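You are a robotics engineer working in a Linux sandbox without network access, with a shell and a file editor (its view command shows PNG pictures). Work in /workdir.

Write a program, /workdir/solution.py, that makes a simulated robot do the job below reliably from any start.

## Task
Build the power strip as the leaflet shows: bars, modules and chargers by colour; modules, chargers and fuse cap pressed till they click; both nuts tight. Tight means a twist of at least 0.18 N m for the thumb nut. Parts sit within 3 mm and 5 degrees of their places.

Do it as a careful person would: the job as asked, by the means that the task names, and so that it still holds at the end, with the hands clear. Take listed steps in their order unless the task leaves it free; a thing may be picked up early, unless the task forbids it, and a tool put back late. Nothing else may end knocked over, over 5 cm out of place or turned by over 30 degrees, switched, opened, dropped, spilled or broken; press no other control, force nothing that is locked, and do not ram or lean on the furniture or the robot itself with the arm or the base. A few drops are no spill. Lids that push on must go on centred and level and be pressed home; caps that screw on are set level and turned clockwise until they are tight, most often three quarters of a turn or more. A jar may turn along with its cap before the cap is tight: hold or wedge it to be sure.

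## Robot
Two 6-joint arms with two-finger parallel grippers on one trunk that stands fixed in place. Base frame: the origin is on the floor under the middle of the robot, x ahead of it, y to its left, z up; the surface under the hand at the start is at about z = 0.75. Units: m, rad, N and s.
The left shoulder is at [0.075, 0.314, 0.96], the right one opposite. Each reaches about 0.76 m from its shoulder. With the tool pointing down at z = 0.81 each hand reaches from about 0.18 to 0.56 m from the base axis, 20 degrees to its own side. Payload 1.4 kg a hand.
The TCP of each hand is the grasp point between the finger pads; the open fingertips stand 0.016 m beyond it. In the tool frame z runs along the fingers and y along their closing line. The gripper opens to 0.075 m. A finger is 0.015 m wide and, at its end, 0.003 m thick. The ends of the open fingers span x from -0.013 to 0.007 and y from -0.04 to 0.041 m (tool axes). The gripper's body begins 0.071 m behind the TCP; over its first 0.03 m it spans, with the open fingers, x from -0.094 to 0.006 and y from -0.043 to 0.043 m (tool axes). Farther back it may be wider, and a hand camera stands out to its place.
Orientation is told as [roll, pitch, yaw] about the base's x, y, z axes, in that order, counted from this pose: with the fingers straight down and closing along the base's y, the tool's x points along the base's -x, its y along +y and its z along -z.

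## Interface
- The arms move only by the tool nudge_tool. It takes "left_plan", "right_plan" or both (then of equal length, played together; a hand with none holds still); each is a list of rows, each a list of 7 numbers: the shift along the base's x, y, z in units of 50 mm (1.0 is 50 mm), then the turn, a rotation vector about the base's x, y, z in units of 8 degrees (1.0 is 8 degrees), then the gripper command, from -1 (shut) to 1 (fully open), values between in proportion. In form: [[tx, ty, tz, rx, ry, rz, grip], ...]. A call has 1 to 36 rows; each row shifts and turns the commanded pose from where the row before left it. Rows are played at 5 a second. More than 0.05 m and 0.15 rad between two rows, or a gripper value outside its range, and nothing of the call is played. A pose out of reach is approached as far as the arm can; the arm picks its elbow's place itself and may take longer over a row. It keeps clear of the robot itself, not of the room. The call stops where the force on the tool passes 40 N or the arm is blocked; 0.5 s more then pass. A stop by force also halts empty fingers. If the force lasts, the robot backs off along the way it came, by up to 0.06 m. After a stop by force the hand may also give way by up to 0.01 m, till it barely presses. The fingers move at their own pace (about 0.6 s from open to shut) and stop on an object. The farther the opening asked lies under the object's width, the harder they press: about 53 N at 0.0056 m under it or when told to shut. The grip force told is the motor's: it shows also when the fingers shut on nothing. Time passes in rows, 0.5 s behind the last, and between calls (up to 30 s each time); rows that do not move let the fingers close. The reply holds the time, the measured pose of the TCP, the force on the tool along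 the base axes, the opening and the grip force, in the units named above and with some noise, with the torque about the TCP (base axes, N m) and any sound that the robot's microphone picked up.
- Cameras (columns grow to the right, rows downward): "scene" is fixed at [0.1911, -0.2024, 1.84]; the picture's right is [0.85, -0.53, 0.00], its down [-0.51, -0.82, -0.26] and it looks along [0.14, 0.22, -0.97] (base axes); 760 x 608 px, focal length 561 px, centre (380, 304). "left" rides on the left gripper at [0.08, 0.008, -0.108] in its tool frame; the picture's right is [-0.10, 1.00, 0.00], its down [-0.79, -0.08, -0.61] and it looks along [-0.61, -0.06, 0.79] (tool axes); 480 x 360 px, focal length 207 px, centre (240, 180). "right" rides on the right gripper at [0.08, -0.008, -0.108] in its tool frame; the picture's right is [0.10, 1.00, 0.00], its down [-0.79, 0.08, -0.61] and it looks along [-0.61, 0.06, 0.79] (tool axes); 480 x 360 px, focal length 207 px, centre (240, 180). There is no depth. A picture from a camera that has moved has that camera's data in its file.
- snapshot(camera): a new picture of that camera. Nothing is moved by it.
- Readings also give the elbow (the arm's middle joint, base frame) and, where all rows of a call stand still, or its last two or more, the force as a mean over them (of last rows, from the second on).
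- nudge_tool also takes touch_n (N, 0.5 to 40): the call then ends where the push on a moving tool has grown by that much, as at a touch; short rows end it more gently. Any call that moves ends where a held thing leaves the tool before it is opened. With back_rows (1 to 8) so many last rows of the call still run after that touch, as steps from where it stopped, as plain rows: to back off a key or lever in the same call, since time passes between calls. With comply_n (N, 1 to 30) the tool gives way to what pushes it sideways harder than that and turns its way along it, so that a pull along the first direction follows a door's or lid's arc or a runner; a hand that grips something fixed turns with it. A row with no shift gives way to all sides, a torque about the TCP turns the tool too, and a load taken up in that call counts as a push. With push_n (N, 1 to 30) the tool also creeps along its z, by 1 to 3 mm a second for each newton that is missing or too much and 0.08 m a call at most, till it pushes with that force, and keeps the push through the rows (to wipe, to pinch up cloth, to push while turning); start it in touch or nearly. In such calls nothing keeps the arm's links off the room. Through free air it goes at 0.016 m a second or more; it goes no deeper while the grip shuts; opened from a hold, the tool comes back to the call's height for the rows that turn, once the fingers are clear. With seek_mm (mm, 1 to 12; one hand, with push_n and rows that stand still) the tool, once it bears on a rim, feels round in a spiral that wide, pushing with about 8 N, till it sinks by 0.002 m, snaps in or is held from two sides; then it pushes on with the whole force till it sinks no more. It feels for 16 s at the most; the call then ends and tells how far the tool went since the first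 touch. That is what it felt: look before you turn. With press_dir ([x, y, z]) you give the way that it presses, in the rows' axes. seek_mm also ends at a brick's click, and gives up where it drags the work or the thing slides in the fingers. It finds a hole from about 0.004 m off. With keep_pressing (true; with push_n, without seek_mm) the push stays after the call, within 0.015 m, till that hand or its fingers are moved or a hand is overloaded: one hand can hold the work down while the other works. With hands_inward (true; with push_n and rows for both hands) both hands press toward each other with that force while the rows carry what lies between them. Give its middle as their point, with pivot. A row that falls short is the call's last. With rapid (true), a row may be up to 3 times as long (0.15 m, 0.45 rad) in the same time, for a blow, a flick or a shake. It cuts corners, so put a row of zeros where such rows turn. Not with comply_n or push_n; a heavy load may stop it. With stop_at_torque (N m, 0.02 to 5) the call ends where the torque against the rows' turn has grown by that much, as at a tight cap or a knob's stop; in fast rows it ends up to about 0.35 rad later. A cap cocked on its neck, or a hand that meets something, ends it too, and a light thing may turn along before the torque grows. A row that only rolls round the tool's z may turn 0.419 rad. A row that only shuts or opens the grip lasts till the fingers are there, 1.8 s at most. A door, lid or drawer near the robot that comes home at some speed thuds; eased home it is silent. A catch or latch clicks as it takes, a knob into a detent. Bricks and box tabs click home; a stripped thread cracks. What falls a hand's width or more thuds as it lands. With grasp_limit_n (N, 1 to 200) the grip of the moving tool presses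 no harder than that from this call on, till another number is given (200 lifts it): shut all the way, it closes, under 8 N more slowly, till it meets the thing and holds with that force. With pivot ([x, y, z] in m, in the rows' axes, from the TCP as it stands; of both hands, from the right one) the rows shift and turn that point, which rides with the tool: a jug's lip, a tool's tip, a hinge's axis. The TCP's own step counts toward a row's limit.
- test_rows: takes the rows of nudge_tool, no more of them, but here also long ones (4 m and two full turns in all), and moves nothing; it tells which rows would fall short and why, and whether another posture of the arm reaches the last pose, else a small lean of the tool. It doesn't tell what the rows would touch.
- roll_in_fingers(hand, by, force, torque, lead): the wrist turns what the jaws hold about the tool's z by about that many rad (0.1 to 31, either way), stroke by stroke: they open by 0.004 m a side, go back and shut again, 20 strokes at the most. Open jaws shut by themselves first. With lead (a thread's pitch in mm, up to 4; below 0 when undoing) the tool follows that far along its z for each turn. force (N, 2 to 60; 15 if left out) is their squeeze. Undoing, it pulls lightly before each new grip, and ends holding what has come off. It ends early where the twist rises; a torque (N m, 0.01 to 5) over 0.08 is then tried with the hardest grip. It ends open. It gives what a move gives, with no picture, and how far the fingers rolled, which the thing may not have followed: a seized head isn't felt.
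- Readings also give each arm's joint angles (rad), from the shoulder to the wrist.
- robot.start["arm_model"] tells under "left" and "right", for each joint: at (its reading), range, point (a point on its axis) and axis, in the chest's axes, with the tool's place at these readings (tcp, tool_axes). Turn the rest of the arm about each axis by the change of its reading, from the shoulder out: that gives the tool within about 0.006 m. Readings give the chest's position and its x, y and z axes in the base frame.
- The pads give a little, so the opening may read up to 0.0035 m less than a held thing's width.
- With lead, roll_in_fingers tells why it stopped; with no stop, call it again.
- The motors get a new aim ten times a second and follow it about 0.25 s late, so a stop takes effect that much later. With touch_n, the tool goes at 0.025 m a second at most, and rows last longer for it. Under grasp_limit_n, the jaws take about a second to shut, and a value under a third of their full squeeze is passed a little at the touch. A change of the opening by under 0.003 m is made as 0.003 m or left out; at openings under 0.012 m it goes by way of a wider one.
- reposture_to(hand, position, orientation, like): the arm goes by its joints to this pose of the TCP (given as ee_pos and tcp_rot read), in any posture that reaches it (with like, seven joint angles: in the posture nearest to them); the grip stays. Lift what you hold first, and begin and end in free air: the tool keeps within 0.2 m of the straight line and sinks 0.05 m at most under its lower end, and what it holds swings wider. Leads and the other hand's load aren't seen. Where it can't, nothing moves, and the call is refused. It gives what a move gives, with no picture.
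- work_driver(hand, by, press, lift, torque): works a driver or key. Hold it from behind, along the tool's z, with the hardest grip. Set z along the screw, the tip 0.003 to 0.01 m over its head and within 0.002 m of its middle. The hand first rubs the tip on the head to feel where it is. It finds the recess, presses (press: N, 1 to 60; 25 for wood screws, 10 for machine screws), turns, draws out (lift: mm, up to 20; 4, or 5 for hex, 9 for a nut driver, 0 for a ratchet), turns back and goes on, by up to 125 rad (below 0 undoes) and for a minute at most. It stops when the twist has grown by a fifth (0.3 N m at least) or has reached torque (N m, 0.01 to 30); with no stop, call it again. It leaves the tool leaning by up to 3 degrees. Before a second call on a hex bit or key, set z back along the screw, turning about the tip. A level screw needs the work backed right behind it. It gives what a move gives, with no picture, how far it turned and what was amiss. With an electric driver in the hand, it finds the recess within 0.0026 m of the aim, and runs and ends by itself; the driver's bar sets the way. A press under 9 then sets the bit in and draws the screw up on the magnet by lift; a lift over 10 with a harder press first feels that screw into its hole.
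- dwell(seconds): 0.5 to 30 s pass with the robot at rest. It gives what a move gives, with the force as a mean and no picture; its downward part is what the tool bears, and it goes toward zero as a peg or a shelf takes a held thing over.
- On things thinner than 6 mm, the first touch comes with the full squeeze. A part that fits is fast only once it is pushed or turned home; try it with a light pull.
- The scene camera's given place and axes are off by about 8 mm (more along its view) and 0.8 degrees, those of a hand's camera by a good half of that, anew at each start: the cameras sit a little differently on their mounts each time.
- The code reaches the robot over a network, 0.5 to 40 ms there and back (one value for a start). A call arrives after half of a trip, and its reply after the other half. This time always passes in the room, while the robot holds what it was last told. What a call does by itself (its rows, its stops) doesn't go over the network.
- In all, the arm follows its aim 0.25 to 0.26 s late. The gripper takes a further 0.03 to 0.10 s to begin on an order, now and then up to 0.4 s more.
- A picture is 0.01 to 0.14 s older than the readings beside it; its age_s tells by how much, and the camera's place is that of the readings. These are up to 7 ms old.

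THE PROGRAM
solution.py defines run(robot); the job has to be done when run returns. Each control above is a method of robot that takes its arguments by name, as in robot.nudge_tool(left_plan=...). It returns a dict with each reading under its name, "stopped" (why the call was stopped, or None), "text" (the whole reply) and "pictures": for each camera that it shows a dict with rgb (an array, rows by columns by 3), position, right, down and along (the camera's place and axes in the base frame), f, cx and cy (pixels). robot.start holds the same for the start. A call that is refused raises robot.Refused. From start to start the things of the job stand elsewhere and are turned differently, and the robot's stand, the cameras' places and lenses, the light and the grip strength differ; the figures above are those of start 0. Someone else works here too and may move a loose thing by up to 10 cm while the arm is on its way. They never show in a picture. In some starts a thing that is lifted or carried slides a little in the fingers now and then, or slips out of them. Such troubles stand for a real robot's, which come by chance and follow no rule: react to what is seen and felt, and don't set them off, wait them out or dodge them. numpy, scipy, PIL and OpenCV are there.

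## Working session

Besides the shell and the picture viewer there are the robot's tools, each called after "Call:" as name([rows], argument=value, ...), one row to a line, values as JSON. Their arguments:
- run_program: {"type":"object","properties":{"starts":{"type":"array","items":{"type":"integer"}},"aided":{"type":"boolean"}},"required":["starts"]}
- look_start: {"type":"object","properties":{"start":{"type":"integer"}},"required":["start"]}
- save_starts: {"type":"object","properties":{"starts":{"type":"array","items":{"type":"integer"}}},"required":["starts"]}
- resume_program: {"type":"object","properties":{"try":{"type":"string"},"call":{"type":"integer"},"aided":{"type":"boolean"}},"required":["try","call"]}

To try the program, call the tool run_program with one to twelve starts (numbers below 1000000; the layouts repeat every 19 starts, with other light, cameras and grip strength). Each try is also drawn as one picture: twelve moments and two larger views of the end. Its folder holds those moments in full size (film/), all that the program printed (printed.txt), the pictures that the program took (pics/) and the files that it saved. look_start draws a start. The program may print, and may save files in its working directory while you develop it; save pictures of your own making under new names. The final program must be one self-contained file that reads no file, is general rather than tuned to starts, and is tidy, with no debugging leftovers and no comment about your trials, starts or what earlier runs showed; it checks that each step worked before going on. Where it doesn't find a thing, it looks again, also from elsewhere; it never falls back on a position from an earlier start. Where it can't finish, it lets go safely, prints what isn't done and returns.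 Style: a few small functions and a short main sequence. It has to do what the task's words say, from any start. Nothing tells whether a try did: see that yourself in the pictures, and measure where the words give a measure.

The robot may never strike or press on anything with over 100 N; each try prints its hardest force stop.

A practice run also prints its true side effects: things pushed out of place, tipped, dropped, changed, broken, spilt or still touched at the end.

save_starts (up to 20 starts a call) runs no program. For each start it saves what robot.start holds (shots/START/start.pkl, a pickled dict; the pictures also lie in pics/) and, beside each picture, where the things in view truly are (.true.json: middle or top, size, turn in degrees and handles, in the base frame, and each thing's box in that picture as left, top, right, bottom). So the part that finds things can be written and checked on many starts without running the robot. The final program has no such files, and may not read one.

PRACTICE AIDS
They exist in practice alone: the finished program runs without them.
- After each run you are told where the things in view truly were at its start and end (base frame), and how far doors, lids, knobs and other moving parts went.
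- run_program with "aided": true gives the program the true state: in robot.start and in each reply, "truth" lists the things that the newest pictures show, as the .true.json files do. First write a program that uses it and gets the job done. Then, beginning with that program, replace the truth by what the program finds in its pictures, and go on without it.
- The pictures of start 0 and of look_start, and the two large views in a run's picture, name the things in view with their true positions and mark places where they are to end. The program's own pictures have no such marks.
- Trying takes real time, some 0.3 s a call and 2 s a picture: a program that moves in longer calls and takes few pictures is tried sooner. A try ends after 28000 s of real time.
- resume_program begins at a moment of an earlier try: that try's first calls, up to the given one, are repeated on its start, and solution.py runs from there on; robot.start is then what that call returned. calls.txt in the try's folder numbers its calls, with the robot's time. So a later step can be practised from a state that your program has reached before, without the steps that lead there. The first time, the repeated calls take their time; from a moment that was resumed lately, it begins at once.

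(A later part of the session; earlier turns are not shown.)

```bash
cd /workdir && cp final_066.py solution.py; for s in 57 58 59 61 63 64 66 68 71 74; do echo "== $s"; grep -E "^DROP|TROUBLE|FAILED|TURNED|PLACED (fuse|thumb)" runs/071_start$s/log.txt | grep -v ": dropped" | sed -E 's/ +/ /g; s/on chassis.*//' | cut -c1-110 | uniq -c | sed -E 's/^ +//' ; done
```

```text
== 57
1 DROP thumb nut 7 39 [ 391.2 -120.8 825. ] 
1 TROUBLE thumb nut: no hand can bring it to its place 
1 DROP thumb nut 9 35 [ 331.2 -220.2 809.1] 
1 PLACED thumb nut True [ 0.4 -0.3 0.9 0.9 -0.3 0.2]
1 TROUBLE thumb nut: it was not found 
1 TROUBLE thumb nut: it is not where it was 
2 TROUBLE thumb nut: it was not found 
1 TROUBLE thumb nut: no hand can bring it to its place 
1 TURNED thumb nut 90.9212
1 TURNED thumb nut 90.9645
1 TURNED thumb nut 91.2027
1 TURNED thumb nut 90.7009
1 TURNED thumb nut 90.7944
1 TURNED thumb nut 90.8265
1 TROUBLE thumb nut: it cannot be taken the right way round 
1 TURNED thumb nut 90.8265
1 TURNED thumb nut 90.834
1 TURNED thumb nut 90.7189
1 TURNED thumb nut 90.6986
1 TURNED thumb nut 90.57
1 TURNED thumb nut 90.6095
1 TROUBLE thumb nut: it cannot be taken the right way round 
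1 TURNED thumb nut 90.4118
1 TURNED thumb nut 90.2364
1 TURNED thumb nut 90.1246
1 TURNED thumb nut 90.2665
1 TURNED thumb nut 90.1753
1 TURNED thumb nut 90.1246
1 TROUBLE thumb nut: it cannot be taken the right way round 
1 FAILED thumb nut
1 DROP fuse 7 16 [405.2 332.5 817. ] 
1 TROUBLE fuse: the hand cannot get there 
1 TROUBLE fuse: the fingers did not close on it 
1 TROUBLE fuse: it is not where it was 
2 TROUBLE fuse: no hand can bring it to its place 
1 TROUBLE fuse: it is not where it was 
1 TROUBLE fuse: no hand can bring it to its place 
1 FAILED fuse
1 DROP fuse cap 2 23 [431.7 539.1 792.3] 
1 PLACED fuse cap True [ 0.1 0.3 -0.4 1.3 -0. -0.3]
== 58
1 DROP thumb nut 6 25 [ 598.4 -204.9 801.4] 
1 PLACED thumb nut True [-0.6 0. 0.7 0.7 0.6 0.2]
1 DROP thumb nut 5 18 [ 527.3 -405.9 806.1] 
1 TURNED thumb nut 178.6676
1 TURNED thumb nut 178.5628
1 TURNED thumb nut 178.5318
1 TURNED thumb nut 178.6054
1 TURNED thumb nut 178.5628
1 TURNED thumb nut 178.5318
1 TROUBLE thumb nut: it cannot be taken the right way round 
4 TURNED thumb nut 178.5318
2 TURNED thumb nut 179.4365
1 TROUBLE thumb nut: it cannot be taken the right way round 
1 TURNED thumb nut 178.8027
1 TURNED thumb nut 178.5628
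1 TURNED thumb nut 178.7731
1 TURNED thumb nut 178.7152
1 TURNED thumb nut 178.5628
1 TURNED thumb nut 178.6312
1 TROUBLE thumb nut: it cannot be taken the right way round 
1 TURNED thumb nut 178.7152
1 TURNED thumb nut 178.9383
4 TURNED thumb nut 178.5318
1 TROUBLE thumb nut: it cannot be taken the right way round 
1 TURNED thumb nut 178.5628
3 TURNED thumb nut 178.5318
1 TURNED thumb nut 178.7731
1 TURNED thumb nut 178.5318
1 TROUBLE thumb nut: it cannot be taken the right way round 
2 TURNED thumb nut 178.7203
1 TURNED thumb nut 178.5628
1 TURNED thumb nut 178.4856
1 TURNED thumb nut 178.7152
1 TURNED thumb nut 178.5855
1 TROUBLE thumb nut: it cannot be taken the right way round 
1 TURNED thumb nut 178.8719
2 TURNED thumb nut 178.503
1 TURNED thumb nut 178.5185
1 TURNED thumb nut 178.4856
1 TURNED thumb nut 178.9383
1 TROUBLE thumb nut: it cannot be taken the right way round 
1 FAILED thumb nut
1 DROP fuse 3 11 [556.8 214.3 820.3] 
1 TROUBLE fuse: no hand can bring it to its place 
1 TROUBLE fuse: it is not where it was 
3 TROUBLE fuse: no hand can bring it to its place 
2 TROUBLE fuse: it is not where it was 
1 FAILED fuse
1 DROP fuse cap 5 28 [701.4 321.6 799.6] 
1 TURNED fuse cap 90.4195
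1 TURNED fuse cap 24.4405
1 PLACED fuse cap True [ 0.1 -0.3 -0.2 0.6 -0.1 -0.1]
== 59
1 DROP thumb nut 5 30 [ 478.6 -203.8 797.3] 
1 TURNED thumb nut 90.2911
1 TURNED thumb nut 90.2066
2 TURNED thumb nut 90.1484
1 TURNED thumb nut 91.0655
1 TURNED thumb nut 89.2153
1 TROUBLE thumb nut: it cannot be taken the right way round 
1 TURNED thumb nut 89.2153
1 TURNED thumb nut 89.1289
1 TURNED thumb nut 90.1484
1 TURNED thumb nut 90.2066
2 TURNED thumb nut 90.4206
1 TROUBLE thumb nut: it cannot be taken the right way round 
1 TURNED thumb nut 90.4206
1 TURNED thumb nut 89.4851
1 TURNED thumb nut 89.2153
1 TURNED thumb nut 89.4851
1 TURNED thumb nut 89.6714
1 TURNED thumb nut 89.4851
1 TROUBLE thumb nut: it cannot be taken the right way round 
3 TURNED thumb nut 89.4182
2 TURNED thumb nut 89.2153
1 TURNED thumb nut 89.6714
1 TROUBLE thumb nut: it cannot be taken the right way round 
1 TURNED thumb nut 90.2911
1 TURNED thumb nut 89.4851
1 TURNED thumb nut 90.3189
1 TURNED thumb nut 90.8615
1 TURNED thumb nut 90.2911
1 TURNED thumb nut 88.8903
1 TROUBLE thumb nut: it cannot be taken the right way round 
1 TURNED thumb nut 89.4851
2 TURNED thumb nut 88.8903
2 TURNED thumb nut 89.2963
1 TURNED thumb nut 89.2276
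1 TROUBLE thumb nut: it cannot be taken the right way round 
6 TURNED thumb nut 89.2276
1 TROUBLE thumb nut: it cannot be taken the right way round 
1 FAILED thumb nut
1 DROP thumb nut 7 17 [ 369.7 -296.7 833.7] 
1 TURNED thumb nut 115.9328
1 TROUBLE thumb nut: the hand cannot get there 
1 TURNED thumb nut 89.3032
1 TURNED thumb nut 19.5082
1 TROUBLE thumb nut: the hand cannot get there 
1 PLACED thumb nut True [-0.2 -0.6 0.7 0.5 0.5 -0.5]
1 DROP fuse 7 15 [411.4 182.7 819.9] 
1 TROUBLE fuse: no hand can bring it to its place 
1 TROUBLE fuse: it is not where it was 
3 TROUBLE fuse: no hand can bring it to its place 
2 TROUBLE fuse: it was not found 
1 FAILED fuse
1 DROP fuse cap 8 21 [490.7 177.7 815. ] 
1 PLACED fuse cap True [-0.3 -0. 0.1 0.9 1. -0.2]
== 61
1 DROP thumb nut 5 43 [ 467.4 -105.4 802.4] 
1 PLACED thumb nut True [-0.2 0.7 0.1 -0.1 0.7 0.6]
1 DROP thumb nut 9 28 [ 361.4 -252.1 808.3] 
1 PLACED thumb nut True [ 0.5 -0.3 -0.9 0.1 -0.4 0.8]
1 DROP fuse 3 15 [412.1 383.5 802. ] 
1 PLACED fuse True [ 0.8 -0.1 -0.1 0.7 -0.1 -0.1]
1 DROP fuse cap 5 25 [409.7 531.9 807.1] 
1 TURNED fuse cap 15.4117
1 PLACED fuse cap True [ 0.7 -0.1 -0.6 1.5 0.2 -0.2]
== 63
1 DROP thumb nut 4 41 [ 368.1 -282.2 814.1] 
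1 TROUBLE thumb nut: it is not where it was 
1 PLACED thumb nut True [ 0.1 -0.5 0.8 -0.6 0.7 0.2]
1 DROP thumb nut 6 14 [ 498.2 -236.9 814.9] 
2 TURNED thumb nut 178.9896
1 TURNED thumb nut 179.2266
2 TURNED thumb nut 178.9383
1 TURNED thumb nut 179.2485
1 TROUBLE thumb nut: it cannot be taken the right way round 
2 TURNED thumb nut 179.2376
3 TURNED thumb nut 179.1456
1 TURNED thumb nut 179.1147
1 TROUBLE thumb nut: it cannot be taken the right way round 
1 TURNED thumb nut 179.2641
5 TURNED thumb nut 178.9383
1 TROUBLE thumb nut: it cannot be taken the right way round 
1 TURNED thumb nut 179.2641
1 TURNED thumb nut 178.9896
1 TURNED thumb nut 179.3148
2 TURNED thumb nut 179.2641
1 TURNED thumb nut 179.3167
1 TROUBLE thumb nut: it cannot be taken the right way round 
1 TURNED thumb nut 178.9383
1 TURNED thumb nut 179.1147
1 TURNED thumb nut 178.861
1 TURNED thumb nut 178.9383
1 TURNED thumb nut 179.3148
1 TURNED thumb nut 179.044
1 TROUBLE thumb nut: it cannot be taken the right way round 
1 TURNED thumb nut 179.044
3 TURNED thumb nut 178.9879
1 TURNED thumb nut 179.2266
1 TURNED thumb nut 179.1456
1 TROUBLE thumb nut: it cannot be taken the right way round 
1 TURNED thumb nut 179.1456
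3 TURNED thumb nut 179.1845
2 TURNED thumb nut 179.1545
1 TROUBLE thumb nut: it cannot be taken the right way round 
1 FAILED thumb nut
1 DROP fuse 9 15 [448.1 208.5 846.7] 
1 TROUBLE fuse: no hand can bring it to its place 
1 TROUBLE fuse: it is not where it was 
3 TROUBLE fuse: no hand can bring it to its place 
1 TROUBLE fuse: it is not where it was 
1 TROUBLE fuse: the fingers did not close on it 
1 FAILED fuse
1 DROP fuse cap 2 20 [474.3 385.9 790.9] 
1 PLACED fuse cap True [-0.7 -0.3 -0.4 0.9 0.6 -0.4]
== 64
1 DROP thumb nut 3 33 [ 411. -153. 791.7] 
1 PLACED thumb nut True [ 0.9 -0.3 0.6 0.1 -0.3 -1.4]
1 DROP thumb nut 9 20 [ 286.8 -175. 810.9] 
1 TURNED thumb nut 91.3101
2 TROUBLE thumb nut: no hand can bring it to its place 
1 PLACED thumb nut True [-0.2 0.1 0.4 -0.4 0.2 1. ]
1 DROP fuse 7 32 [422.1 303.3 802.9] 
1 TROUBLE fuse: no hand can bring it to its place 
1 TROUBLE fuse: it is not where it was 
3 TROUBLE fuse: no hand can bring it to its place 
1 TROUBLE fuse: it is not where it was 
1 TROUBLE fuse: no hand can bring it to its place 
1 FAILED fuse
1 DROP fuse cap 9 43 [397.1 431.9 800.3] 
1 PLACED fuse cap True [-0.5 -0.1 0.5 -0.8 0.8 -0.1]
== 66
1 DROP thumb nut 2 27 [ 556.3 -236.8 782.2] 
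1 TURNED thumb nut 178.9638
1 TURNED thumb nut 178.7954
1 TROUBLE thumb nut: it is not where it was 
1 TURNED thumb nut 178.7954
1 TURNED thumb nut 178.5817
1 TURNED thumb nut 178.5678
1 TURNED thumb nut 178.5817
1 TURNED thumb nut 178.5922
1 TURNED thumb nut 178.5678
1 TROUBLE thumb nut: it cannot be taken the right way round 
2 TURNED thumb nut 178.5678
4 TURNED thumb nut 178.8902
1 TROUBLE thumb nut: it cannot be taken the right way round 
1 TURNED thumb nut 178.3992
1 TURNED thumb nut 178.2164
1 TURNED thumb nut 177.9072
3 TURNED thumb nut 177.7518
1 TROUBLE thumb nut: it cannot be taken the right way round 
1 TURNED thumb nut 178.9536
1 TURNED thumb nut 178.5604
2 TURNED thumb nut 178.9536
1 TURNED thumb nut 178.8697
1 TURNED thumb nut 178.7537
1 TROUBLE thumb nut: it cannot be taken the right way round 
4 TURNED thumb nut 178.2164
2 TURNED thumb nut 178.9872
1 TROUBLE thumb nut: it cannot be taken the right way round 
1 TURNED thumb nut 178.7954
1 TROUBLE thumb nut: it is not where it was 
1 FAILED thumb nut
1 DROP thumb nut 3 19 [ 531. -382.7 793.8] 
1 PLACED thumb nut True [-0.6 -0.2 0.4 0.6 0.2 -0.5]
1 DROP fuse 9 12 [477.5 172.5 834.2] 
1 TROUBLE fuse: no hand can bring it to its place 
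1 TROUBLE fuse: it was not found 
2 TROUBLE fuse: no hand can bring it to its place 
3 TROUBLE fuse: the fingers did not close on it 
1 FAILED fuse
1 DROP fuse cap 5 32 [353.8 292.4 804.7] 
1 PLACED fuse cap True [-0.3 -0.9 0.5 0.1 0.3 0. ]
== 68
1 DROP thumb nut 5 20 [ 675.2 -107.1 800.7] 
1 TROUBLE thumb nut: no hand can bring it to its place 
1 DROP thumb nut 9 7 [ 496. -202.2 843.6] 
1 TROUBLE thumb nut: it is not where it was 
1 PLACED thumb nut True [ 0. 0.4 -0.4 0.5 0.5 0.5]
1 TURNED thumb nut 179.3716
1 TURNED thumb nut 179.3919
2 TURNED thumb nut 179.6116
1 TURNED thumb nut 179.4766
1 TURNED thumb nut 179.4069
1 TROUBLE thumb nut: it cannot be taken the right way round 
1 TURNED thumb nut 178.7147
1 TURNED thumb nut 179.8392
1 TURNED thumb nut 179.5664
1 TURNED thumb nut 179.4891
3 TROUBLE thumb nut: no hand can bring it to its place 
1 TURNED thumb nut 179.6116
1 TURNED thumb nut 179.6423
1 TURNED thumb nut 179.4069
1 TURNED thumb nut 179.5159
2 TURNED thumb nut 179.594
1 TROUBLE thumb nut: it cannot be taken the right way round 
1 TURNED thumb nut 179.0676
3 TURNED thumb nut 179.594
2 TURNED thumb nut 179.5595
1 TROUBLE thumb nut: it cannot be taken the right way round 
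4 TURNED thumb nut 179.5717
1 TURNED thumb nut 179.4069
1 TURNED thumb nut 179.5159
1 TROUBLE thumb nut: it cannot be taken the right way round 
1 TURNED thumb nut 179.5717
2 TURNED thumb nut 179.4337
1 TURNED thumb nut 179.5136
1 TURNED thumb nut 179.8067
1 TURNED thumb nut 179.6033
1 TROUBLE thumb nut: it cannot be taken the right way round 
1 FAILED thumb nut
1 DROP fuse 9 12 [489.1 116.8 836.6] 
1 TROUBLE fuse: no hand can bring it to its place 
1 TROUBLE fuse: it was not found 
2 TROUBLE fuse: no hand can bring it to its place 
1 TROUBLE fuse: the hand cannot get there 
1 TROUBLE fuse: the fingers did not close on it 
1 TROUBLE fuse: it is not where it was 
1 FAILED fuse
1 DROP fuse cap 2 30 [382.7 383.3 792.7] 
1 TROUBLE fuse cap: the hand cannot get there 
1 TURNED fuse cap 28.0367
1 TURNED fuse cap 99.6108
1 TURNED fuse cap 25.3391
1 PLACED fuse cap True [ 0.3 -0.3 -0.1 0.3 0.8 -0.7]
== 71
1 DROP thumb nut 7 36 [ 520.1 -414.5 796.9] 
1 TURNED thumb nut 49.6265
1 PLACED thumb nut True [ 0.2 -0.3 0.8 1.2 0.5 -0.3]
1 DROP thumb nut 4 18 [ 521.1 -434.4 801.6] 
1 TURNED thumb nut 55.4816
1 PLACED thumb nut True [-0.1 0. -0.1 0.3 0.2 0.1]
1 DROP fuse 3 14 [459.4 189.5 806.1] 
5 TROUBLE fuse: no hand can bring it to its place 
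1 TROUBLE fuse: it is not where it was 
1 TROUBLE fuse: no hand can bring it to its place 
1 FAILED fuse
1 DROP fuse cap 6 37 [331.6 397.3 803.7] 
1 TURNED fuse cap 50.6575
1 TURNED fuse cap 46.6314
1 TURNED fuse cap 99.7537
1 TURNED fuse cap 15.1238
1 PLACED fuse cap True [-0.1 -0.7 0.7 0.5 0. 0.2]
== 74
1 DROP thumb nut 2 31 [ 698.9 -166.5 933.7] 
1 PLACED thumb nut True [-0.2 -0.4 0.7 -0. -0. -0.7]
1 DROP thumb nut 9 21 [ 462. -378.7 819.7] 
1 PLACED thumb nut True [-0.1 0.5 0.4 0.1 -0.2 0.2]
1 DROP fuse 9 15 [401.4 108.3 850.2] 
1 TROUBLE fuse: no hand can bring it to its place 
1 TROUBLE fuse: it is not where it was 
1 TROUBLE fuse: no hand can bring it to its place 
2 TROUBLE fuse: the hand cannot get there 
2 TROUBLE fuse: no hand can bring it to its place 
1 FAILED fuse
1 DROP fuse cap 5 22 [373.8 222.7 802.4] 
1 TURNED fuse cap 34.2347
1 TURNED fuse cap 25.3347
1 PLACED fuse cap True [ 0.4 0.4 -0.5 0.2 -0.6 -0.1]
```

```bash
cd /workdir && cat src/h_find.py; grep -n -i -B1 -A8 "fuse\|nut" src/c_parts.py | head -120
```

```text
# ---------------------------------------------------------------- finding things

CELL, BLANK = 2.5 * MM, 0.9
GRID = np.stack(np.meshgrid(0.08 + np.arange(360) * CELL, np.arange(600) * CELL - 0.73, indexing="ij"), -1)


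def camera_of(world, view):
    world.recall(view.postures)
    return view.arm.where() @ view.arm.mount


def uncovered(view, scene, margin):
    """A mask of the pixels that lie clear of the scene's shapes."""
    mask = np.ones(view.extent[::-1], np.uint8)
    for shape, T in scene:
        points = apply(T, shape.points)
        pixels = np.int32(view.pixels(points).round())
        for index in np.unique(shape.owner[points[:, 2] > 0.02]):
            cv2.fillConvexPoly(mask, cv2.convexHull(pixels[(shape.owner == index) & (points[:, 2] > 0.02)]), 0)
    return cv2.erode(mask, np.ones((2 * margin + 1,) * 2))


def clarity(world, view, points):
    """Pixels of a grid of points in a view, and how well it shows them."""
    camera = camera_of(world, view)
    if view.free is None:
        free = uncovered(view, [(shape, inv(view.arm.mount) @ T) for shape, T in view.arm.hand()], 8)
        free[int(0.8 * len(free)):] = 0
        view.free = np.minimum(cv2.distanceTransform(np.pad(free, 1), cv2.DIST_L2, 3)[1:-1, 1:-1] / 20, 1) ** 2
    local = apply(np.float32(inv(camera)), np.float32(points))
    pixels = np.float32(view.pixels(local))
    shown = cv2.remap(view.free, pixels, None, cv2.INTER_LINEAR) * (local[..., 2] > 0.03)
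    return pixels, np.float32(shown * np.maximum((camera[2, 3] - points[..., 2]) * 0.25 / (local ** 2).sum(-1), 0) ** 3)


def features(image):
    """Brightness, tint and the strength of sharp edges."""
    slope = np.hypot(*[cv2.Sobel(image[..., 0], -1, k, 1 - k) for k in (0, 1)]) / 4
    sharp = 0.25 * np.tanh(np.maximum(slope - 0.015, 0) * 14)
    return np.dstack([0.6 * (image[..., 0] - BLANK), image[..., 1:] / (image[..., :1] + 0.15), sharp])


def overview(world, views, height, masks=None):
    """The views' features laid onto a level plane; nil where none shows it, and where the masks cover it."""
    points = np.dstack([GRID, np.full(GRID.shape[:2], height)])
    total, weights = 0, 1e-3
    for view in views:
        pixels, weight = clarity(world, view, points)
        open_weight = weight * (cv2.remap(masks[view], pixels, None, cv2.INTER_NEAREST) if masks else 1)
        total = total + features(cv2.remap(view.image, pixels, None, cv2.INTER_LINEAR)) * open_weight[..., None]
        weights = weights + (0.9 * open_weight + 0.1 * weight)[..., None]
    return total / weights


def stamp(shape, rest, height):
    """How a resting shape shows in an overview, with a rim of table, and a weight for each cell as last channel."""
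    reach = int(size(apply(rest, shape.corners)[:, :2]).max() / CELL) + 8
    cells = np.stack(np.meshgrid(*[np.arange(-reach, reach + 0.1, 0.5) * CELL] * 2, indexing="ij"), -1)
    layers = []
    for slope in disc(0.9, 6):
        eye = pose([*slope, height + 1]) @ DOWN
        rays = apply(inv(eye), np.c_[cells.reshape(-1, 2), np.full(cells[..., 0].size, height)])
        hits = [shape.cast(inv(eye) @ rest, some) for some in np.array_split(rays, reach // 3)]
        depth, solid = [np.concatenate(column).reshape(cells.shape[:2]) for column in zip(*hits)]
        level = np.minimum(*[np.abs(depth - np.roll(depth, step, (0, 1))) for step in ENDS]) < 0.1 * MM
        colours = np.where(depth[..., None] < 9, shape.colours[solid] * (0.65 + 0.35 * level[..., None]), BLANK)
        layer = cv2.GaussianBlur(np.float32(np.dstack([colours @ OPPONENT.T, depth < 9])), (0, 0), 0.8)[::2, ::2]
        layers.append(np.dstack([features(layer[..., :3]), layer[..., 3]]))
    image = np.mean(layers, 0)
    image[..., -1] += cv2.dilate(np.float32(image[..., -1] > 0.4), np.ones((9, 9))) * 0.4
    return image


def likely_poses(world, views, shape, rest, region=True, masks=None):
    """The poses at which the views look most like the resting shape, each after its score."""
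    levels = apply(rest, shape.body)[:, 2]
    height = levels.max() - (0.5 if np.ptp(shape.body, axis=0)[1] < 5 * MM else 0.1) * np.ptp(levels)
    image, pattern = overview(world, views, height, masks), stamp(shape, rest, height)
    if np.ptp(shape.colours[0]) > 0.2:
        image[..., ::3] *= 0.25
        pattern[..., ::3] *= 0.25
    middle = len(pattern) // 2
    symmetric = (np.abs(pattern - pattern[::-1, ::-1]).sum((0, 1)) < 0.2 * np.abs(pattern).sum((0, 1)) + 1).all()
    best, best_yaw = np.zeros((2, *image.shape[:2]), np.float32)
    spectra = fft.rfft2(np.roll([*cv2.split(image), (image ** 2).sum(2)], middle, (1, 2)))
    for yaw in np.arange(0, 180 if symmetric else 360, np.clip(300 / middle - 2.5, 2, 15)):
        spin = cv2.getRotationMatrix2D((middle, middle), yaw, 1)
        *wanted, weight = [cv2.warpAffine(channel, spin, channel.shape) for channel in cv2.split(pattern)]
        weight /= weight.sum()
        tint = (wanted * weight).sum((1, 2), keepdims=True)
        means = fft.irfft2(spectra * fft.rfft2(weight, best.shape).conj())
        match = fft.irfft2((spectra[:-1] * fft.rfft2((wanted - tint) * weight, best.shape).conj()).sum(0))
        scatter = means[-1] - (means[:-1] ** 2).sum(0) + (weight * (wanted - tint) ** 2).sum()
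        score = 2 * match / (scatter + ((means[:-1] - tint) ** 2).sum(0)) * region
        best_yaw[score > best], best = yaw, np.maximum(best, score)
    peaks = np.argwhere((best > 0) & (best == cv2.dilate(best, np.ones((9, 9)))))
    peaks = peaks[np.argsort(-best[tuple(peaks.T)])[:20]]
    return [(best[i, j], pose([*GRID[i, j], 0]) @ turned(Z, best_yaw[i, j]) @ rest) for i, j in peaks]


def lying(shape, axes=np.eye(4), height=0.0):
    """The pose of a shape so turned that rests this many millimetres over the table."""
    return pose(Z * (TABLE + height * MM - apply(axes, shape.corners)[:, 2].min())) @ axes


def lying_doubt(part, mm, degrees, askew=1):
    turns = (1.5 * askew, 0.4 * askew, degrees / 4) if part.long else (0.6 * askew, 0.6 * askew, degrees)
    return doubt((mm, mm, 0.4 + 0.4 * askew), turns)


def usual_rests(part):
    upright = np.eye(4)
    ways = {"chassis": [(upright, 2)], "deck": [(upright, 12)], "plate": [(upright, 12)], "fuse": [(upright, 3)],
            "bar": [(upright, 1.5), (turned(X, 90), 0)], "charger": [(upright, 4), (turned(Y, 90), 0)]}
    return [lying(part.shape, *way) for way in ways.get(part.kind, [(upright, 0)])]


def fallen_rests(part):
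    """The further ways in which a part may come to lie once it has been moved."""
    flat, side, end = (np.eye(4), 0), (turned(X, 90), 0), (turned(Y, 90), 0)
    ways = {"bar": [(turned(X, 90), 8)], "deck": [flat], "plate": [flat], "charger": [side],
            "module": [side, end], "block": [side, end], "nut": [(turned(Y, 90) @ turned(Z, 22.5), 0)]}
    return [lying(part.shape, *way) for way in ways.get(part.kind, [end])]


def leaning_on(chassis, part):
    """Guesses at a board that has slid off the chassis and leans on its side."""
    places = product(range(-75, 76, 25), ENDS, ((64, 10, 12), (52, 19, 33))) if part.kind in ("deck", "plate") else []
    return [(chassis.where() @ shifted(x, side * y, z) @ turned(X, -side * roll), doubt((5, 9, 3), (1, 8, 1)))
            for x, side, (y, z, roll) in places]


def best_views(world, views, points):
    return sorted(views, key=lambda view: -(clarity(world, view, points[None])[1] ** 0.2).mean())


def agreement(world, views, part, count):
    """Fits a part to the views that show it best, and tells how well its edges and colours are borne out."""
    views, shares, votes = best_views(world, views, apply(part.where(), part.shape.corners))[:count + 2], [], [np.zeros((0, 2))]
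    for view in views:
        world.recall(view.postures)
        share = world.see(view.arm, view, part)
        shares += [] if share is None else [share]
        if len(shares) == count or (len(shares) >= 2 and max(shares) < 0.35):
            break
    for view in views if sum(shares) > 0.5 else []:
        camera = camera_of(world, view)
        votes.append(colour_votes(view, part.shape, inv(camera) @ part.where(), world.scene(camera, part)))
    return sum(shares) / max(len(shares), min(2, len(views))) * colour_fit(np.vstack(votes))


def overlaps(world, part, T):
    """Tells whether a part at this pose would lie within the table or another thing."""
    middle, margin = apply(T, part.shape.body.mean(0)), np.ptp(part.shape.body, axis=0).min() / 3
    inner = [(apply(inv(other.where()), middle), other.shape.body) for other in world.parts if other is not part]
    sunken = apply(T, part.shape.corners)[:, 2].min() < TABLE - 7 * MM
    return sunken or any(((point > body.min(0) - margin) & (point < body.max(0) + margin)).all() for point, body in inner)


def settle_on(world, views, part, guesses, record=0.5):
    """Puts a part where the best of the guesses, each a pose and its doubt, leads. Tells whether any fits the views."""
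    world.forget(part)
    before = best = world.saved()
    for T, spread in guesses:
        world.restore(before)
        world.put(part, None, T, spread)
        share = agreement(world, views, part, 4) - 0.01 * (spread[4] / DEG - 0.6)
        note("guess", part.name, T[:3, 3] * 1e3, T[2, :3], share)  #D
        if share > record and not (part.dropped and overlaps(world, part, part.where())):
            record, best = share, world.saved()
    world.restore(best)
    return part in world.parts


def unknown(world, views, margin=1):
    return {view: uncovered(view, world.scene(camera_of(world, view)), margin) for view in views}


def guesses_in(world, views, part, rests, region, spread, masked=True):
    """Guesses at where a part lies in one of these ways."""
    masks, poses = masked and unknown(world, views), []
    for rest in rests:
        found = likely_poses(world, views, part.shape, rest, region, masks)
        found = [(score, T) for score, T in found if not overlaps(world, part, T)]
        poses += [T for score, T in found[:5] if score > max(found[0][0] - 0.15, 0.07)]
        note("discover", part.name, [round(float(g[0]), 2) for g in found[:5]])  #D
    return [(other, spread) for T in poses for other in lookalikes(part, T)]


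def lookalikes(part, T):
    """A pose, and those that are easily mistaken for it."""
    if part.kind == "bar" and (T[2, 2] > 0.5 or T[2, 3] < TABLE + 3 * MM):
        return [pose([*T[:2, 3], 0]) @ turned(Z, heading(T[:3, 0])) @ rest for rest in usual_rests(part)]
    yaws = (0,) if part.long else (0, 180) if T[2, 2] < 0.5 else (0, 90) if part.kind == "module" else (0,)
    middle = pose(apply(T, part.shape.body.mean(0)))
    return [middle @ turned(Z, yaw) @ inv(middle) @ T for yaw in yaws]


def markings(view, shape, T):
    """How well the picture shows the markings on the top of a module at this pose before the camera."""
    line = np.arange(-19, 19.5, 0.5)
    pixels = np.float32(view.pixels(apply(T, np.array([(x, y, 28) for x in line for y in line]) * MM)))
    seen = cv2.remap(view.image, pixels.reshape(len(line), -1, 2), None, cv2.INTER_LINEAR)
    expected = np.float32(first_hit(view, [(shape, T)], pixels)[1] @ OPPONENT.T).reshape(seen.shape)
    seen, expected = [cv2.GaussianBlur(top, (0, 0), 1) - cv2.GaussianBlur(top, (0, 0), 5) for top in (seen, expected)]
    return cv2.matchTemplate(seen, expected[5:-5, 5:-5], cv2.TM_CCOEFF_NORMED).max()


TUMBLES = [turned(Z, yaw) @ turned(axis, tilt) for axis, tilt, yaws in
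           ((X, 0, 180), (X, 45, 360), (Y, 45, 360), (X, 90, 180), (Y, 90, 180)) for yaw in range(0, yaws, yaws // 6)]
FLIPS = [turned(X, roll) @ turned(Z, yaw) for roll in (0, 180) for yaw in (0, 90)]


def support(sights, shape, T):
    """By how much the edges that bear a pose out outweigh those that are missing."""
    seen = [(visible_edges(view, shape, frame @ T, others), frame @ T) for view, frame, others in sights]
    return sum(edges.weight.sum() * (edges.scores(shown[None], 1.0)[0] - 0.3) for edges, shown in seen if len(edges.points))


def tumbled(world, views, part, place):
    """A guess at how a small part lies that may be turned any way about a place. A block is alike from above and below."""
    middle = pose(part.shape.middle)
    poses, views = [pose(place) @ inv(middle)], best_views(world, views, place + part.shape.corners - part.shape.middle)[:3]
    sights = [(view, inv(camera_of(world, view)), world.scene(camera_of(world, view), part)) for view in views]
    for turns, spread in ((TUMBLES, doubt(7, 13)), (FLIPS, doubt(2.5, 5))):
        poses = [best_guess(sights, part.shape, T @ middle @ axes @ inv(middle), np.diag(spread ** 2))
                 for T in poses for axes in turns]
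        poses = sorted(poses, key=lambda T: -support(sights, part.shape, T))[:3]
    return poses[0] @ middle @ turned(X, 180 * (part.kind == "block" and tilt(poses[0]) > 90)) @ inv(middle), doubt(1.5, 3)


def with_tumbles(world, views, part, guesses):
    """Some guesses and, for each of their places, the best of all ways to lie there. The fuse is too slim for that."""
    places = [apply(T, part.shape.middle) for T, _ in guesses if part.kind != "fuse"]
    apart = [place for k, place in enumerate(places) if all(size(place - other) > 0.018 for other in places[:k])]
    return guesses + [tumbled(world, views, part, place) for place in apart]


def find_leaflet(world, views, leaflet):
    """Adds the leaflet, which stands behind the work, as an obstacle."""
    foot, behind = SHAPES["leaflet foot"], GRID[..., 0] - max(part.where()[0, 3] for part in world.parts if part.long)
    found = likely_poses(world, views, foot, lying(foot), (behind > 0.03) & (behind < 0.22), unknown(world, views, 4))
    for T in [T for _, T in found if abs(T[0, 0]) > 0.8][:1]:
        world.put(leaflet, None, T @ turned(Z, 0 if T[0, 0] > 0 else 180), doubt(1, 1))


def beside(chassis):
    """The cells where parts may lie: not far in front of the chassis, where the table ends."""
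    return GRID[..., 0] > chassis.where()[0, 3] - 0.21


56-
57:def nut_solids():
58-    return [prism(disc(28.8, 8), 3.3, 17, "black"), prism(disc(16), 0, 3.3, "brass"), *bore(6.2, 17)]
59-
60-
61:def fuse_solids(caps):
62-    return [prism(disc(6, 12), 6, 26, "paper"), prism(disc(6.3, 12), 0, 6, caps), prism(disc(6.3, 12), 26, 32, caps)]
63-
64-
65-def charger_solids(colour):
66-    blades = [prism(oblong(6.3, 1.5), -16, 0, "chrome", (0, 6.35 * end)) for end in ENDS]
67-    return [prism(oblong(22, 33, 4), 0, 44, colour, radius=1.5), decal(oblong(5, 12.5), 44, "hole"), *blades]
68-
69-
--
88-    "end block": [prism(oblong(34, 56, 4), 0, 20, "orange", radius=0.7), *bore(6.2, 20)],
89:    "thumb nut": nut_solids(),
90:    "fuse": fuse_solids("chrome"),
91:    "fuse cap": [prism(disc(20.3, 24), 0, 24, "yellow", radius=0.5), prism(disc(14), 0, -0.1, "ochre")],
92-    "leaflet foot": [prism(oblong(3, 428), 0, 3, "grey", (x, 0)) for x in (-4, 4)],
93:    "fuse holder": holder_solids(30, 26, 12, []), "charger holder": holder_solids(174, 40, 20, [-58, 0, 58])}.items()}
94-SHAPES["leaflet"] = Shape([prism(oblong(200 - x, 422), 1.73 * x, 1.73 * x + 9, "paper", (100 + x / 2, 0))
95-                           for x in range(0, 176, 5)], 20)
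96-# Over the dark chassis, a bar shows only by its gleaming edge.
97-SHADED_BAR = Shape([prism(oblong(289, 3), -9, 9, "shade")]
98-                   + [prism(oblong(289, 3), 9 * end, 9.1 * end, "gleam") for end in ENDS], 4, 12)
99:# Against the table, the caps of the fuse look dark.
100:FALLEN_FUSE = Shape(fuse_solids("slate"), 1.5)
101-# What is left standing where the deck and the plate lay.
102-STAND = prism(oblong(236, 80), -12, 4, "grey")[0] * MM
103-FINGERS = {side: Shape(finger_solids(side)) for side in ENDS}
104-PALM = Shape([prism(oblong(100, 90), -125, -66, "black", (-44, 0))])
105-CHEST = Shape([prism(oblong(326, 900), 820, 880, "black")], 20)
106-FINGER_OUTLINE = np.array([(-44.8, 2.1, -29.1), (-16.7, 0.2, 1.2), (-4.2, 0.2, 15.05), (6.05, 0.33, 15), (6.3, 2.73, 14.95),
107-                           (6.5, 7.63, -12.2), (6.9, 23.75, -51.4), (4.1, 25.3, -66.5)]) * MM
108-
```

```bash
cd /workdir && ./st 071_start58 'DROP thumb nut 5 18' 50 '^see|shot|route|KEEP|guess|discover|miss' 150; ./st 071_start59 'DROP thumb nut 5 30' 40 '^see|shot|route|KEEP|guess|discover|miss' 150; ls runs/071_start58/state* runs/071_start59/state* | xargs -n1 basename | tr '\n' ' '; sed -n '/def keep/,/^def inject/p' src/dbg.py | head -40
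```

```text
DROP thumb nut 5 18 [527.3 -405.9 806.1] on chassis [379. -32.2 56.1] 0.0
 TRUE thumb nut est [527.3 -405.9 814.6] 67.3 true {[0.529, 0.143, 0.821], 'yaw': 107.0, 'tilt': 0}
 TRUE thumb nut est [527.3 -405.9 814.6] 67.3 true {[0.529, 0.143, 0.821], 'yaw': 107.0, 'tilt': 0}
TROUBLE thumb nut: dropped 
#215 341.3 r 2 {G: 200} at [525.1 -405.5 826.3] lag [-0.5 1.8 -2. ] F [0.1 -0.2 -0.1] w 15.0
#216 342.8 r 5 at [526.3 -406.3 875.3] lag [0.3 2.5 0.3] F [-1.2 -0.6 -0.7] w 15.0
#217 345.2 r 9 at [552.9 -421.9 932. ] lag [0. -0.5 -3.2] F [-2.7 1. -1.1] w 74.9
#219 348.2 r 12 at [421.2 -482.2 906.9] lag [-1.3 0.1 1.4] F [2.3 -1.5 0.1] w 74.9
#221 351.2 r 12 at [526.5 -241. 925.5] lag [-0.3 1.4 -2.4] F [-3. -0.4 -0.9] w 74.9
#223 353.9 r 10 at [412. -293.9 933.1] lag [-2.3 0.3 1.2] F [1.8 0.4 0.1] w 74.9
#225 388.0 r 18 at [457.9 -397.2 817. ] lag [-1. -1.5 -3.1] F [-1.3 0.4 0.3] w 74.9
#227 390.1 r 7 at [458.7 -401.2 818.9] lag [0.7 1.2 -2.2] F [-2. 0.3 -0.3] w 74.9
#229 393.5 r 14 at [457.8 -403.3 817.3] lag [-0.5 2.5 1.4] F [0.1 -0.2 0.1] w 74.9
way thumb nut 74.0173 [(1, 1878, 1)] 1 2
#231 403.2 r 19 at [459.8 -396.2 811.5] lag [0.3 1. 1.4] F [1.2 -0.4 -0.8] w 51.9
#233 404.5 r 3 at [458.6 -396.2 791. ] lag [-1.6 1. -3.2] F [-1.3 -0.2 0.1] w 35.9
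#235 405.8 r 3 at [459. -396.2 769.1] lag [-2.1 1.3 -3.8] F [-0.1 0.3 1.1] w 35.9
 TRUE thumb nut est [460.2 -400.3 758.8] 94.8 true {[0.529, 0.143, 0.821], 'yaw': 107.0, 'tilt': 0}
#237 407.1 r 2 {G: 200} at [459.1 -396.1 769.3] lag [-2.1 1.5 -3.8] F [-0.1 -0.2 1.2] w 26.3
#238 409.1 r 7 at [459.8 -396. 798.6] lag [1.7 0.6 3.8] F [0.2 -0.5 -1.4] w 26.3
 TRUE thumb nut est [461.1 -400.8 788.1] 94.6 true {[0.529, 0.143, 0.821], 'yaw': 107.0, 'tilt': 0}
in hand [0.3 -0. 0.4 -0.1 -0.6 0.7] 0.0263
#240 410.9 r 5 at [457.5 -395.9 788.9] lag [-0.9 0.9 -3.2] F [0.4 0. 0.8] w 26.3
#242 412.3 r 3 at [458.8 -397. 774.2] lag [-1.7 1.3 -3. ] F [-0.5 0.4 -0.4] w 26.3
#243 413.4 r 3 at [457.5 -395.6 769.7] lag [-5.3 2.8 -8. ] F [-0.6 0.2 2.9] w 26.3
#244 414.3 r 2 {G: 200} at [456.8 -395.8 768.8] lag [-4.5 3.5 -7.1] F [-1.5 0. 3.9] w 41.1
#245 415.8 r 5 at [458.7 -395.5 813.8] lag [2.1 1.4 3.4] F [0.5 -0.1 -2.5] w 41.2
TURNED thumb nut 178.6676
#246 418.4 r 10 at [460.8 -396.4 818.9] lag [-1.8 0.5 -2.4] F [-2.6 0.9 -0. ] w 75.0
#248 420.5 r 7 at [458.6 -401.4 817.1] lag [0.4 2.2 -1.5] F [-2.2 0.3 0.1] w 75.0
#250 423.8 r 13 at [456.4 -402.2 817.4] lag [-0.2 2.6 1. ] F [0.5 -0.3 -0. ] w 75.0
way thumb nut 77.4429 [(1, 1940, 1)] 1 2
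#252 432.9 r 18 at [462.9 -399. 811.1] lag [-0.7 0.9 -1.6] F [-1.5 0.4 0.2] w 51.0
#254 434.2 r 3 at [461.5 -400.2 790. ] lag [-2.2 -0.1 -3.1] F [-1.8 1.3 0.7] w 40.0
#256 435.4 r 3 at [460.6 -400.9 770.8] lag [-2.3 -0.3 -4. ] F [0.9 0.4 0. ] w 40.0
 TRUE thumb nut est [460. -399.6 759.3] 92.9 true {[0.529, 0.143, 0.821], 'yaw': 107.0, 'tilt': 0}
#258 436.8 r 2 {G: 200} at [461.1 -400.3 769.8] lag [-2.6 -1.5 -3.3] F [1.3 -0.6 0.6] w 26.0
#259 438.7 r 7 at [460.7 -400.2 798.6] lag [0.9 0. 4.6] F [0.1 -0.2 -0.8] w 26.0
 TRUE thumb nut est [460.2 -399.9 788.4] 92.9 true {[0.529, 0.143, 0.821], 'yaw': 107.0, 'tilt': 0}
in hand [-0.6 -0.1 -0.8 0.1 0.3 -0.1] 0.026
#261 440.5 r 5 at [461.2 -401.4 790.3] lag [-2.5 1.4 -4.3] F [0.3 -0.1 0.3] w 26.0
#263 441.7 r 3 at [460.1 -401. 775.4] lag [-1.7 2.2 -4.4] F [0.3 -1. 0.8] w 26.0
#264 442.9 r 3 at [460.6 -401.8 769.4] lag [1.2 0.7 -6.7] F [-2. 0.2 1.4] w 26.0
#265 444.0 r 2 {G: 200} at [460. -402.6 769.1] lag [1.8 1.5 -6.4] F [-2.5 -0.1 2.1] w 41.0
#266 445.5 r 5 at [460.9 -402.6 813.5] lag [0.7 1.8 3.5] F [2.9 -1.5 -0.9] w 41.0
TURNED thumb nut 178.5628
#267 448.1 r 10 at [457.4 -397.5 817. ] lag [-0.2 1.3 1.9] F [2.1 -0.3 0.2] w 75.0
#269 450.2 r 7 at [458.6 -398.5 818. ] lag [0.6 2.3 -1. ] F [-2. 0.5 0.1] w 75.0
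#271 453.6 r 14 at [456.5 -401. 817.8] lag [-0.5 2.4 1.9] F [-0.1 0. -0.3] w 75.0
way thumb nut 79.5587 [(1, 1302, 1)] 1 2
DROP thumb nut 5 30 [478.6 -203.8 797.3] on chassis [179. 82.7 47.4] 0.0
 TRUE thumb nut est [478.5 -203.8 805.8] 113.9 true {[0.422, -0.242, 0.763], 'yaw': -142.0, 'tilt': 90}
 TRUE thumb nut est [478.5 -203.8 805.8] 113.9 true {[0.422, -0.242, 0.763], 'yaw': -142.0, 'tilt': 90}
TROUBLE thumb nut: dropped 
#163 228.8 r 2 {G: 200} at [475.5 -203.9 815.5] lag [-0.4 1.6 -0.5] F [0.5 0. 0.1] w 15.0
#164 230.3 r 5 at [476.2 -203.7 860.1] lag [1.2 0.5 4.7] F [-0.2 -0.1 -0.1] w 15.0
#165 232.7 r 9 at [406.3 -271.6 905.7] lag [0.4 -0.2 -2.1] F [-1.9 0.2 -0.5] w 75.0
#167 235.5 r 11 at [517.2 -219. 932.1] lag [-0.7 0.5 -2. ] F [-2.6 -0.4 -0.6] w 75.0
#169 237.7 r 8 at [457.9 -86.8 949.3] lag [-1.2 0. -1.3] F [-1. -0.2 -0.5] w 75.0
#171 241.3 r 15 at [324.7 -106.8 927.5] lag [-1. 2.4 0.8] F [1.3 0.6 0.5] w 75.0
#173 273.6 r 9 at [415.1 -237.5 821. ] lag [1.1 -1.7 -1.1] F [-1.1 -0.1 0.8] w 75.0
#175 276.5 r 11 at [417.9 -242.9 824.9] lag [-1.3 0.4 -3.6] F [0.4 -0.2 0.6] w 75.0
#177 280.1 r 15 at [419.7 -244.6 823.1] lag [-1.4 0.9 -2.7] F [-0. -0.3 0.7] w 75.0
way thumb nut 23.6436 [(1, 598, 1)] 1 2
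#179 290.6 r 22 at [421. -243.2 821.7] lag [0.6 0.7 0.4] F [1.4 0.1 0. ] w 51.0
#181 292.0 r 3 at [419.9 -243.1 799.4] lag [-0.7 0.9 -2.3] F [-0.6 -0.7 0.4] w 40.0
#183 293.7 r 4 at [419.6 -242.6 771.6] lag [-1. 0.1 -3.4] F [-0.9 -0.3 -0.1] w 40.0
 TRUE thumb nut est [420.5 -243. 763.3] -142.6 true {[0.422, -0.242, 0.763], 'yaw': -142.0, 'tilt': 90}
#185 295.2 r 2 {G: 200} at [420. -242.2 770.9] lag [-0.7 0. -3.2] F [-0.8 0.1 0.7] w 26.0
#186 297.1 r 7 at [421. -241.6 800.9] lag [1.7 0.4 3.5] F [0.1 0. -1.1] w 26.0
 TRUE thumb nut est [421.3 -242.6 793.3] -142.1 true {[0.423, -0.241, 0.793], 'yaw': -142.0, 'tilt': 90}
in hand [-0.7 0.1 0.8 -0.4 1.1 0.2] 0.026
#188 299.1 r 5 at [420.9 -242.1 788.6] lag [-1.6 -0.8 -0.6] F [-0.3 -0.7 0.2] w 26.0
#190 300.6 r 3 at [420. -240.7 776.7] lag [-1.7 -1.7 -2.6] F [0.7 0. 0.6] w 26.0
#191 301.5 r 2 at [420.2 -241.8 776.3] lag [-0.8 -1.2 -0.2] F [-0.4 1.6 -0.1] w 26.0
#192 302.6 r 3 at [415.9 -242. 771.2] lag [-1.6 -0.6 -6.3] F [-0.8 0.1 4.3] w 26.0
#193 303.7 r 2 {G: 200} at [416. -241.9 771.3] lag [-1.7 -0.7 -6.4] F [-0.8 -0.2 1.2] w 31.9
#194 305.3 r 5 at [416.1 -240.9 818.1] lag [2.4 0.1 2. ] F [-0.8 -0.3 0.2] w 31.9
TURNED thumb nut 90.2911
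#195 307.1 r 6 at [417.9 -240.1 823.2] lag [0.7 0. -1.1] F [-1.7 0.2 0.3] w 75.0
#197 309.9 r 11 at [417.9 -243.9 824. ] lag [-1.7 1.1 -4.3] F [0.3 0.1 0.7] w 75.0
#199 313.5 r 15 at [419. -245.3 822.3] lag [-0.9 1.6 -3.3] F [-0. -0.2 0.5] w 75.0
way thumb nut 27.6526 [(1, 166, 1)] 1 2
#201 324.0 r 22 at [416.5 -241.8 819.3] lag [0.8 -0.8 1.6] F [0.7 -0.1 -0.3] w 51.0
#203 325.5 r 3 at [415.1 -241.7 800.5] lag [-0.2 -0.5 -3.3] F [-0.9 -0.2 0.2] w 35.0
#204 326.4 r 2 at [419.4 -242.7 801.1] lag [0.8 -1.4 -1.3] F [-0.7 0.5 0.8] w 35.0
#205 327.3 r 2 at [416.1 -243. 799.7] lag [-0.3 -0.3 1. ] F [0.3 -0.1 0.1] w 35.0
#207 329.0 r 4 at [414.1 -243.4 769.9] lag [0.6 -0.4 -2.2] F [-0.8 0. -0.3] w 35.0
#208 329.9 r 2 at [416.8 -243.3 770.9] lag [1.4 -0.4 -0.8] F [-1.2 -0.6 -0.2] w 35.0
 TRUE thumb nut est [416.8 -243.1 763.3] 37.4 true {[0.418, -0.242, 0.763], 'yaw': -142.0, 'tilt': 90}
state_1014_trouble.pkl state_102_over_black_module.pkl state_1143_trouble.pkl state_1157_trouble.pkl state_1189_trouble.pkl state_1209_trouble.pkl state_1237_trouble.pkl state_124_black_module.pkl state_1293_trouble.pkl state_1309_trouble.pkl state_1362_trouble.pkl state_1378_trouble.pkl state_138_trouble.pkl state_1395_trouble.pkl state_1461_over_fuse_cap.pkl state_1491_fuse_cap.pkl state_169_over_thumb_nut.pkl state_200_thumb_nut.pkl state_214_trouble.pkl state_360_trouble.pkl state_48_stock.pkl state_490_trouble.pkl state_60_over_deck.pkl state_622_trouble.pkl state_750_trouble.pkl state_884_trouble.pkl state_88_deck.pkl state_108_deck.pkl state_1110_trouble.pkl state_1124_trouble.pkl state_1172_trouble.pkl state_1232_trouble.pkl state_123_over_black_module.pkl state_1247_over_thumb_nut.pkl state_1272_thumb_nut.pkl state_1289_trouble.pkl state_1321_trouble.pkl state_1333_trouble.pkl state_1366_trouble.pkl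 state_1420_trouble.pkl state_148_black_module.pkl state_1510_trouble.pkl state_1556_trouble.pkl state_1609_trouble.pkl state_1629_trouble.pkl state_162_trouble.pkl state_1659_over_fuse_cap.pkl state_1690_fuse_cap.pkl state_311_trouble.pkl state_440_trouble.pkl state_48_stock.pkl state_576_trouble.pkl state_60_over_deck.pkl state_711_trouble.pkl state_845_trouble.pkl state_978_trouble.pkl def keep(name, *state):
    with open('state_%d_%s.pkl' % (_CALLS[0], name.replace(' ', '_')), 'wb') as f: _P(f).dump((_CALLS[0], state))
    import resource; note('KEEP', _CALLS[0], name, 'RSS', resource.getrusage(resource.RUSAGE_SELF).ru_maxrss // 1024, 'cpu', round(time.process_time()))
def revive(robot, data):
    class U(pickle.Unpickler):
        def persistent_load(s, p): return globals()[p[1]] if p[0] == 'g' else SHAPES[p[1]] if p[0] == 's' else robot
    _CALLS[0], state = U(io.BytesIO(data)).load()
    return state
_NM = {'strip chassis': 'chassis', 'module deck': 'deck', 'fuse module': 'black module', 'lamp module': 'grey module', 'usb module': 'green module', 'cartridge fuse': 'fuse'}
def _nm(n): return _NM.get(n, n.replace(' bus', '').replace(' socket', '').replace(' test', ''))
def told(part):
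    c = apply(part.where(), (part.shape.low + part.shape.high) / 2)
    m = sorted([t for t in _TRUTH.get('t') or [] if _nm(t['name']) == part.name], key=lambda t: size(c - t['centre']))
    note('  TRUE', part.name, 'est', c * 1e3, round(heading(part.where()[:3, 0]), 1), 'true', {k: v for k, v in m[0].items() if k not in ('name', 'box')} if m else None)

_DROP = {}
def inject(rig, arm, part, T):
```

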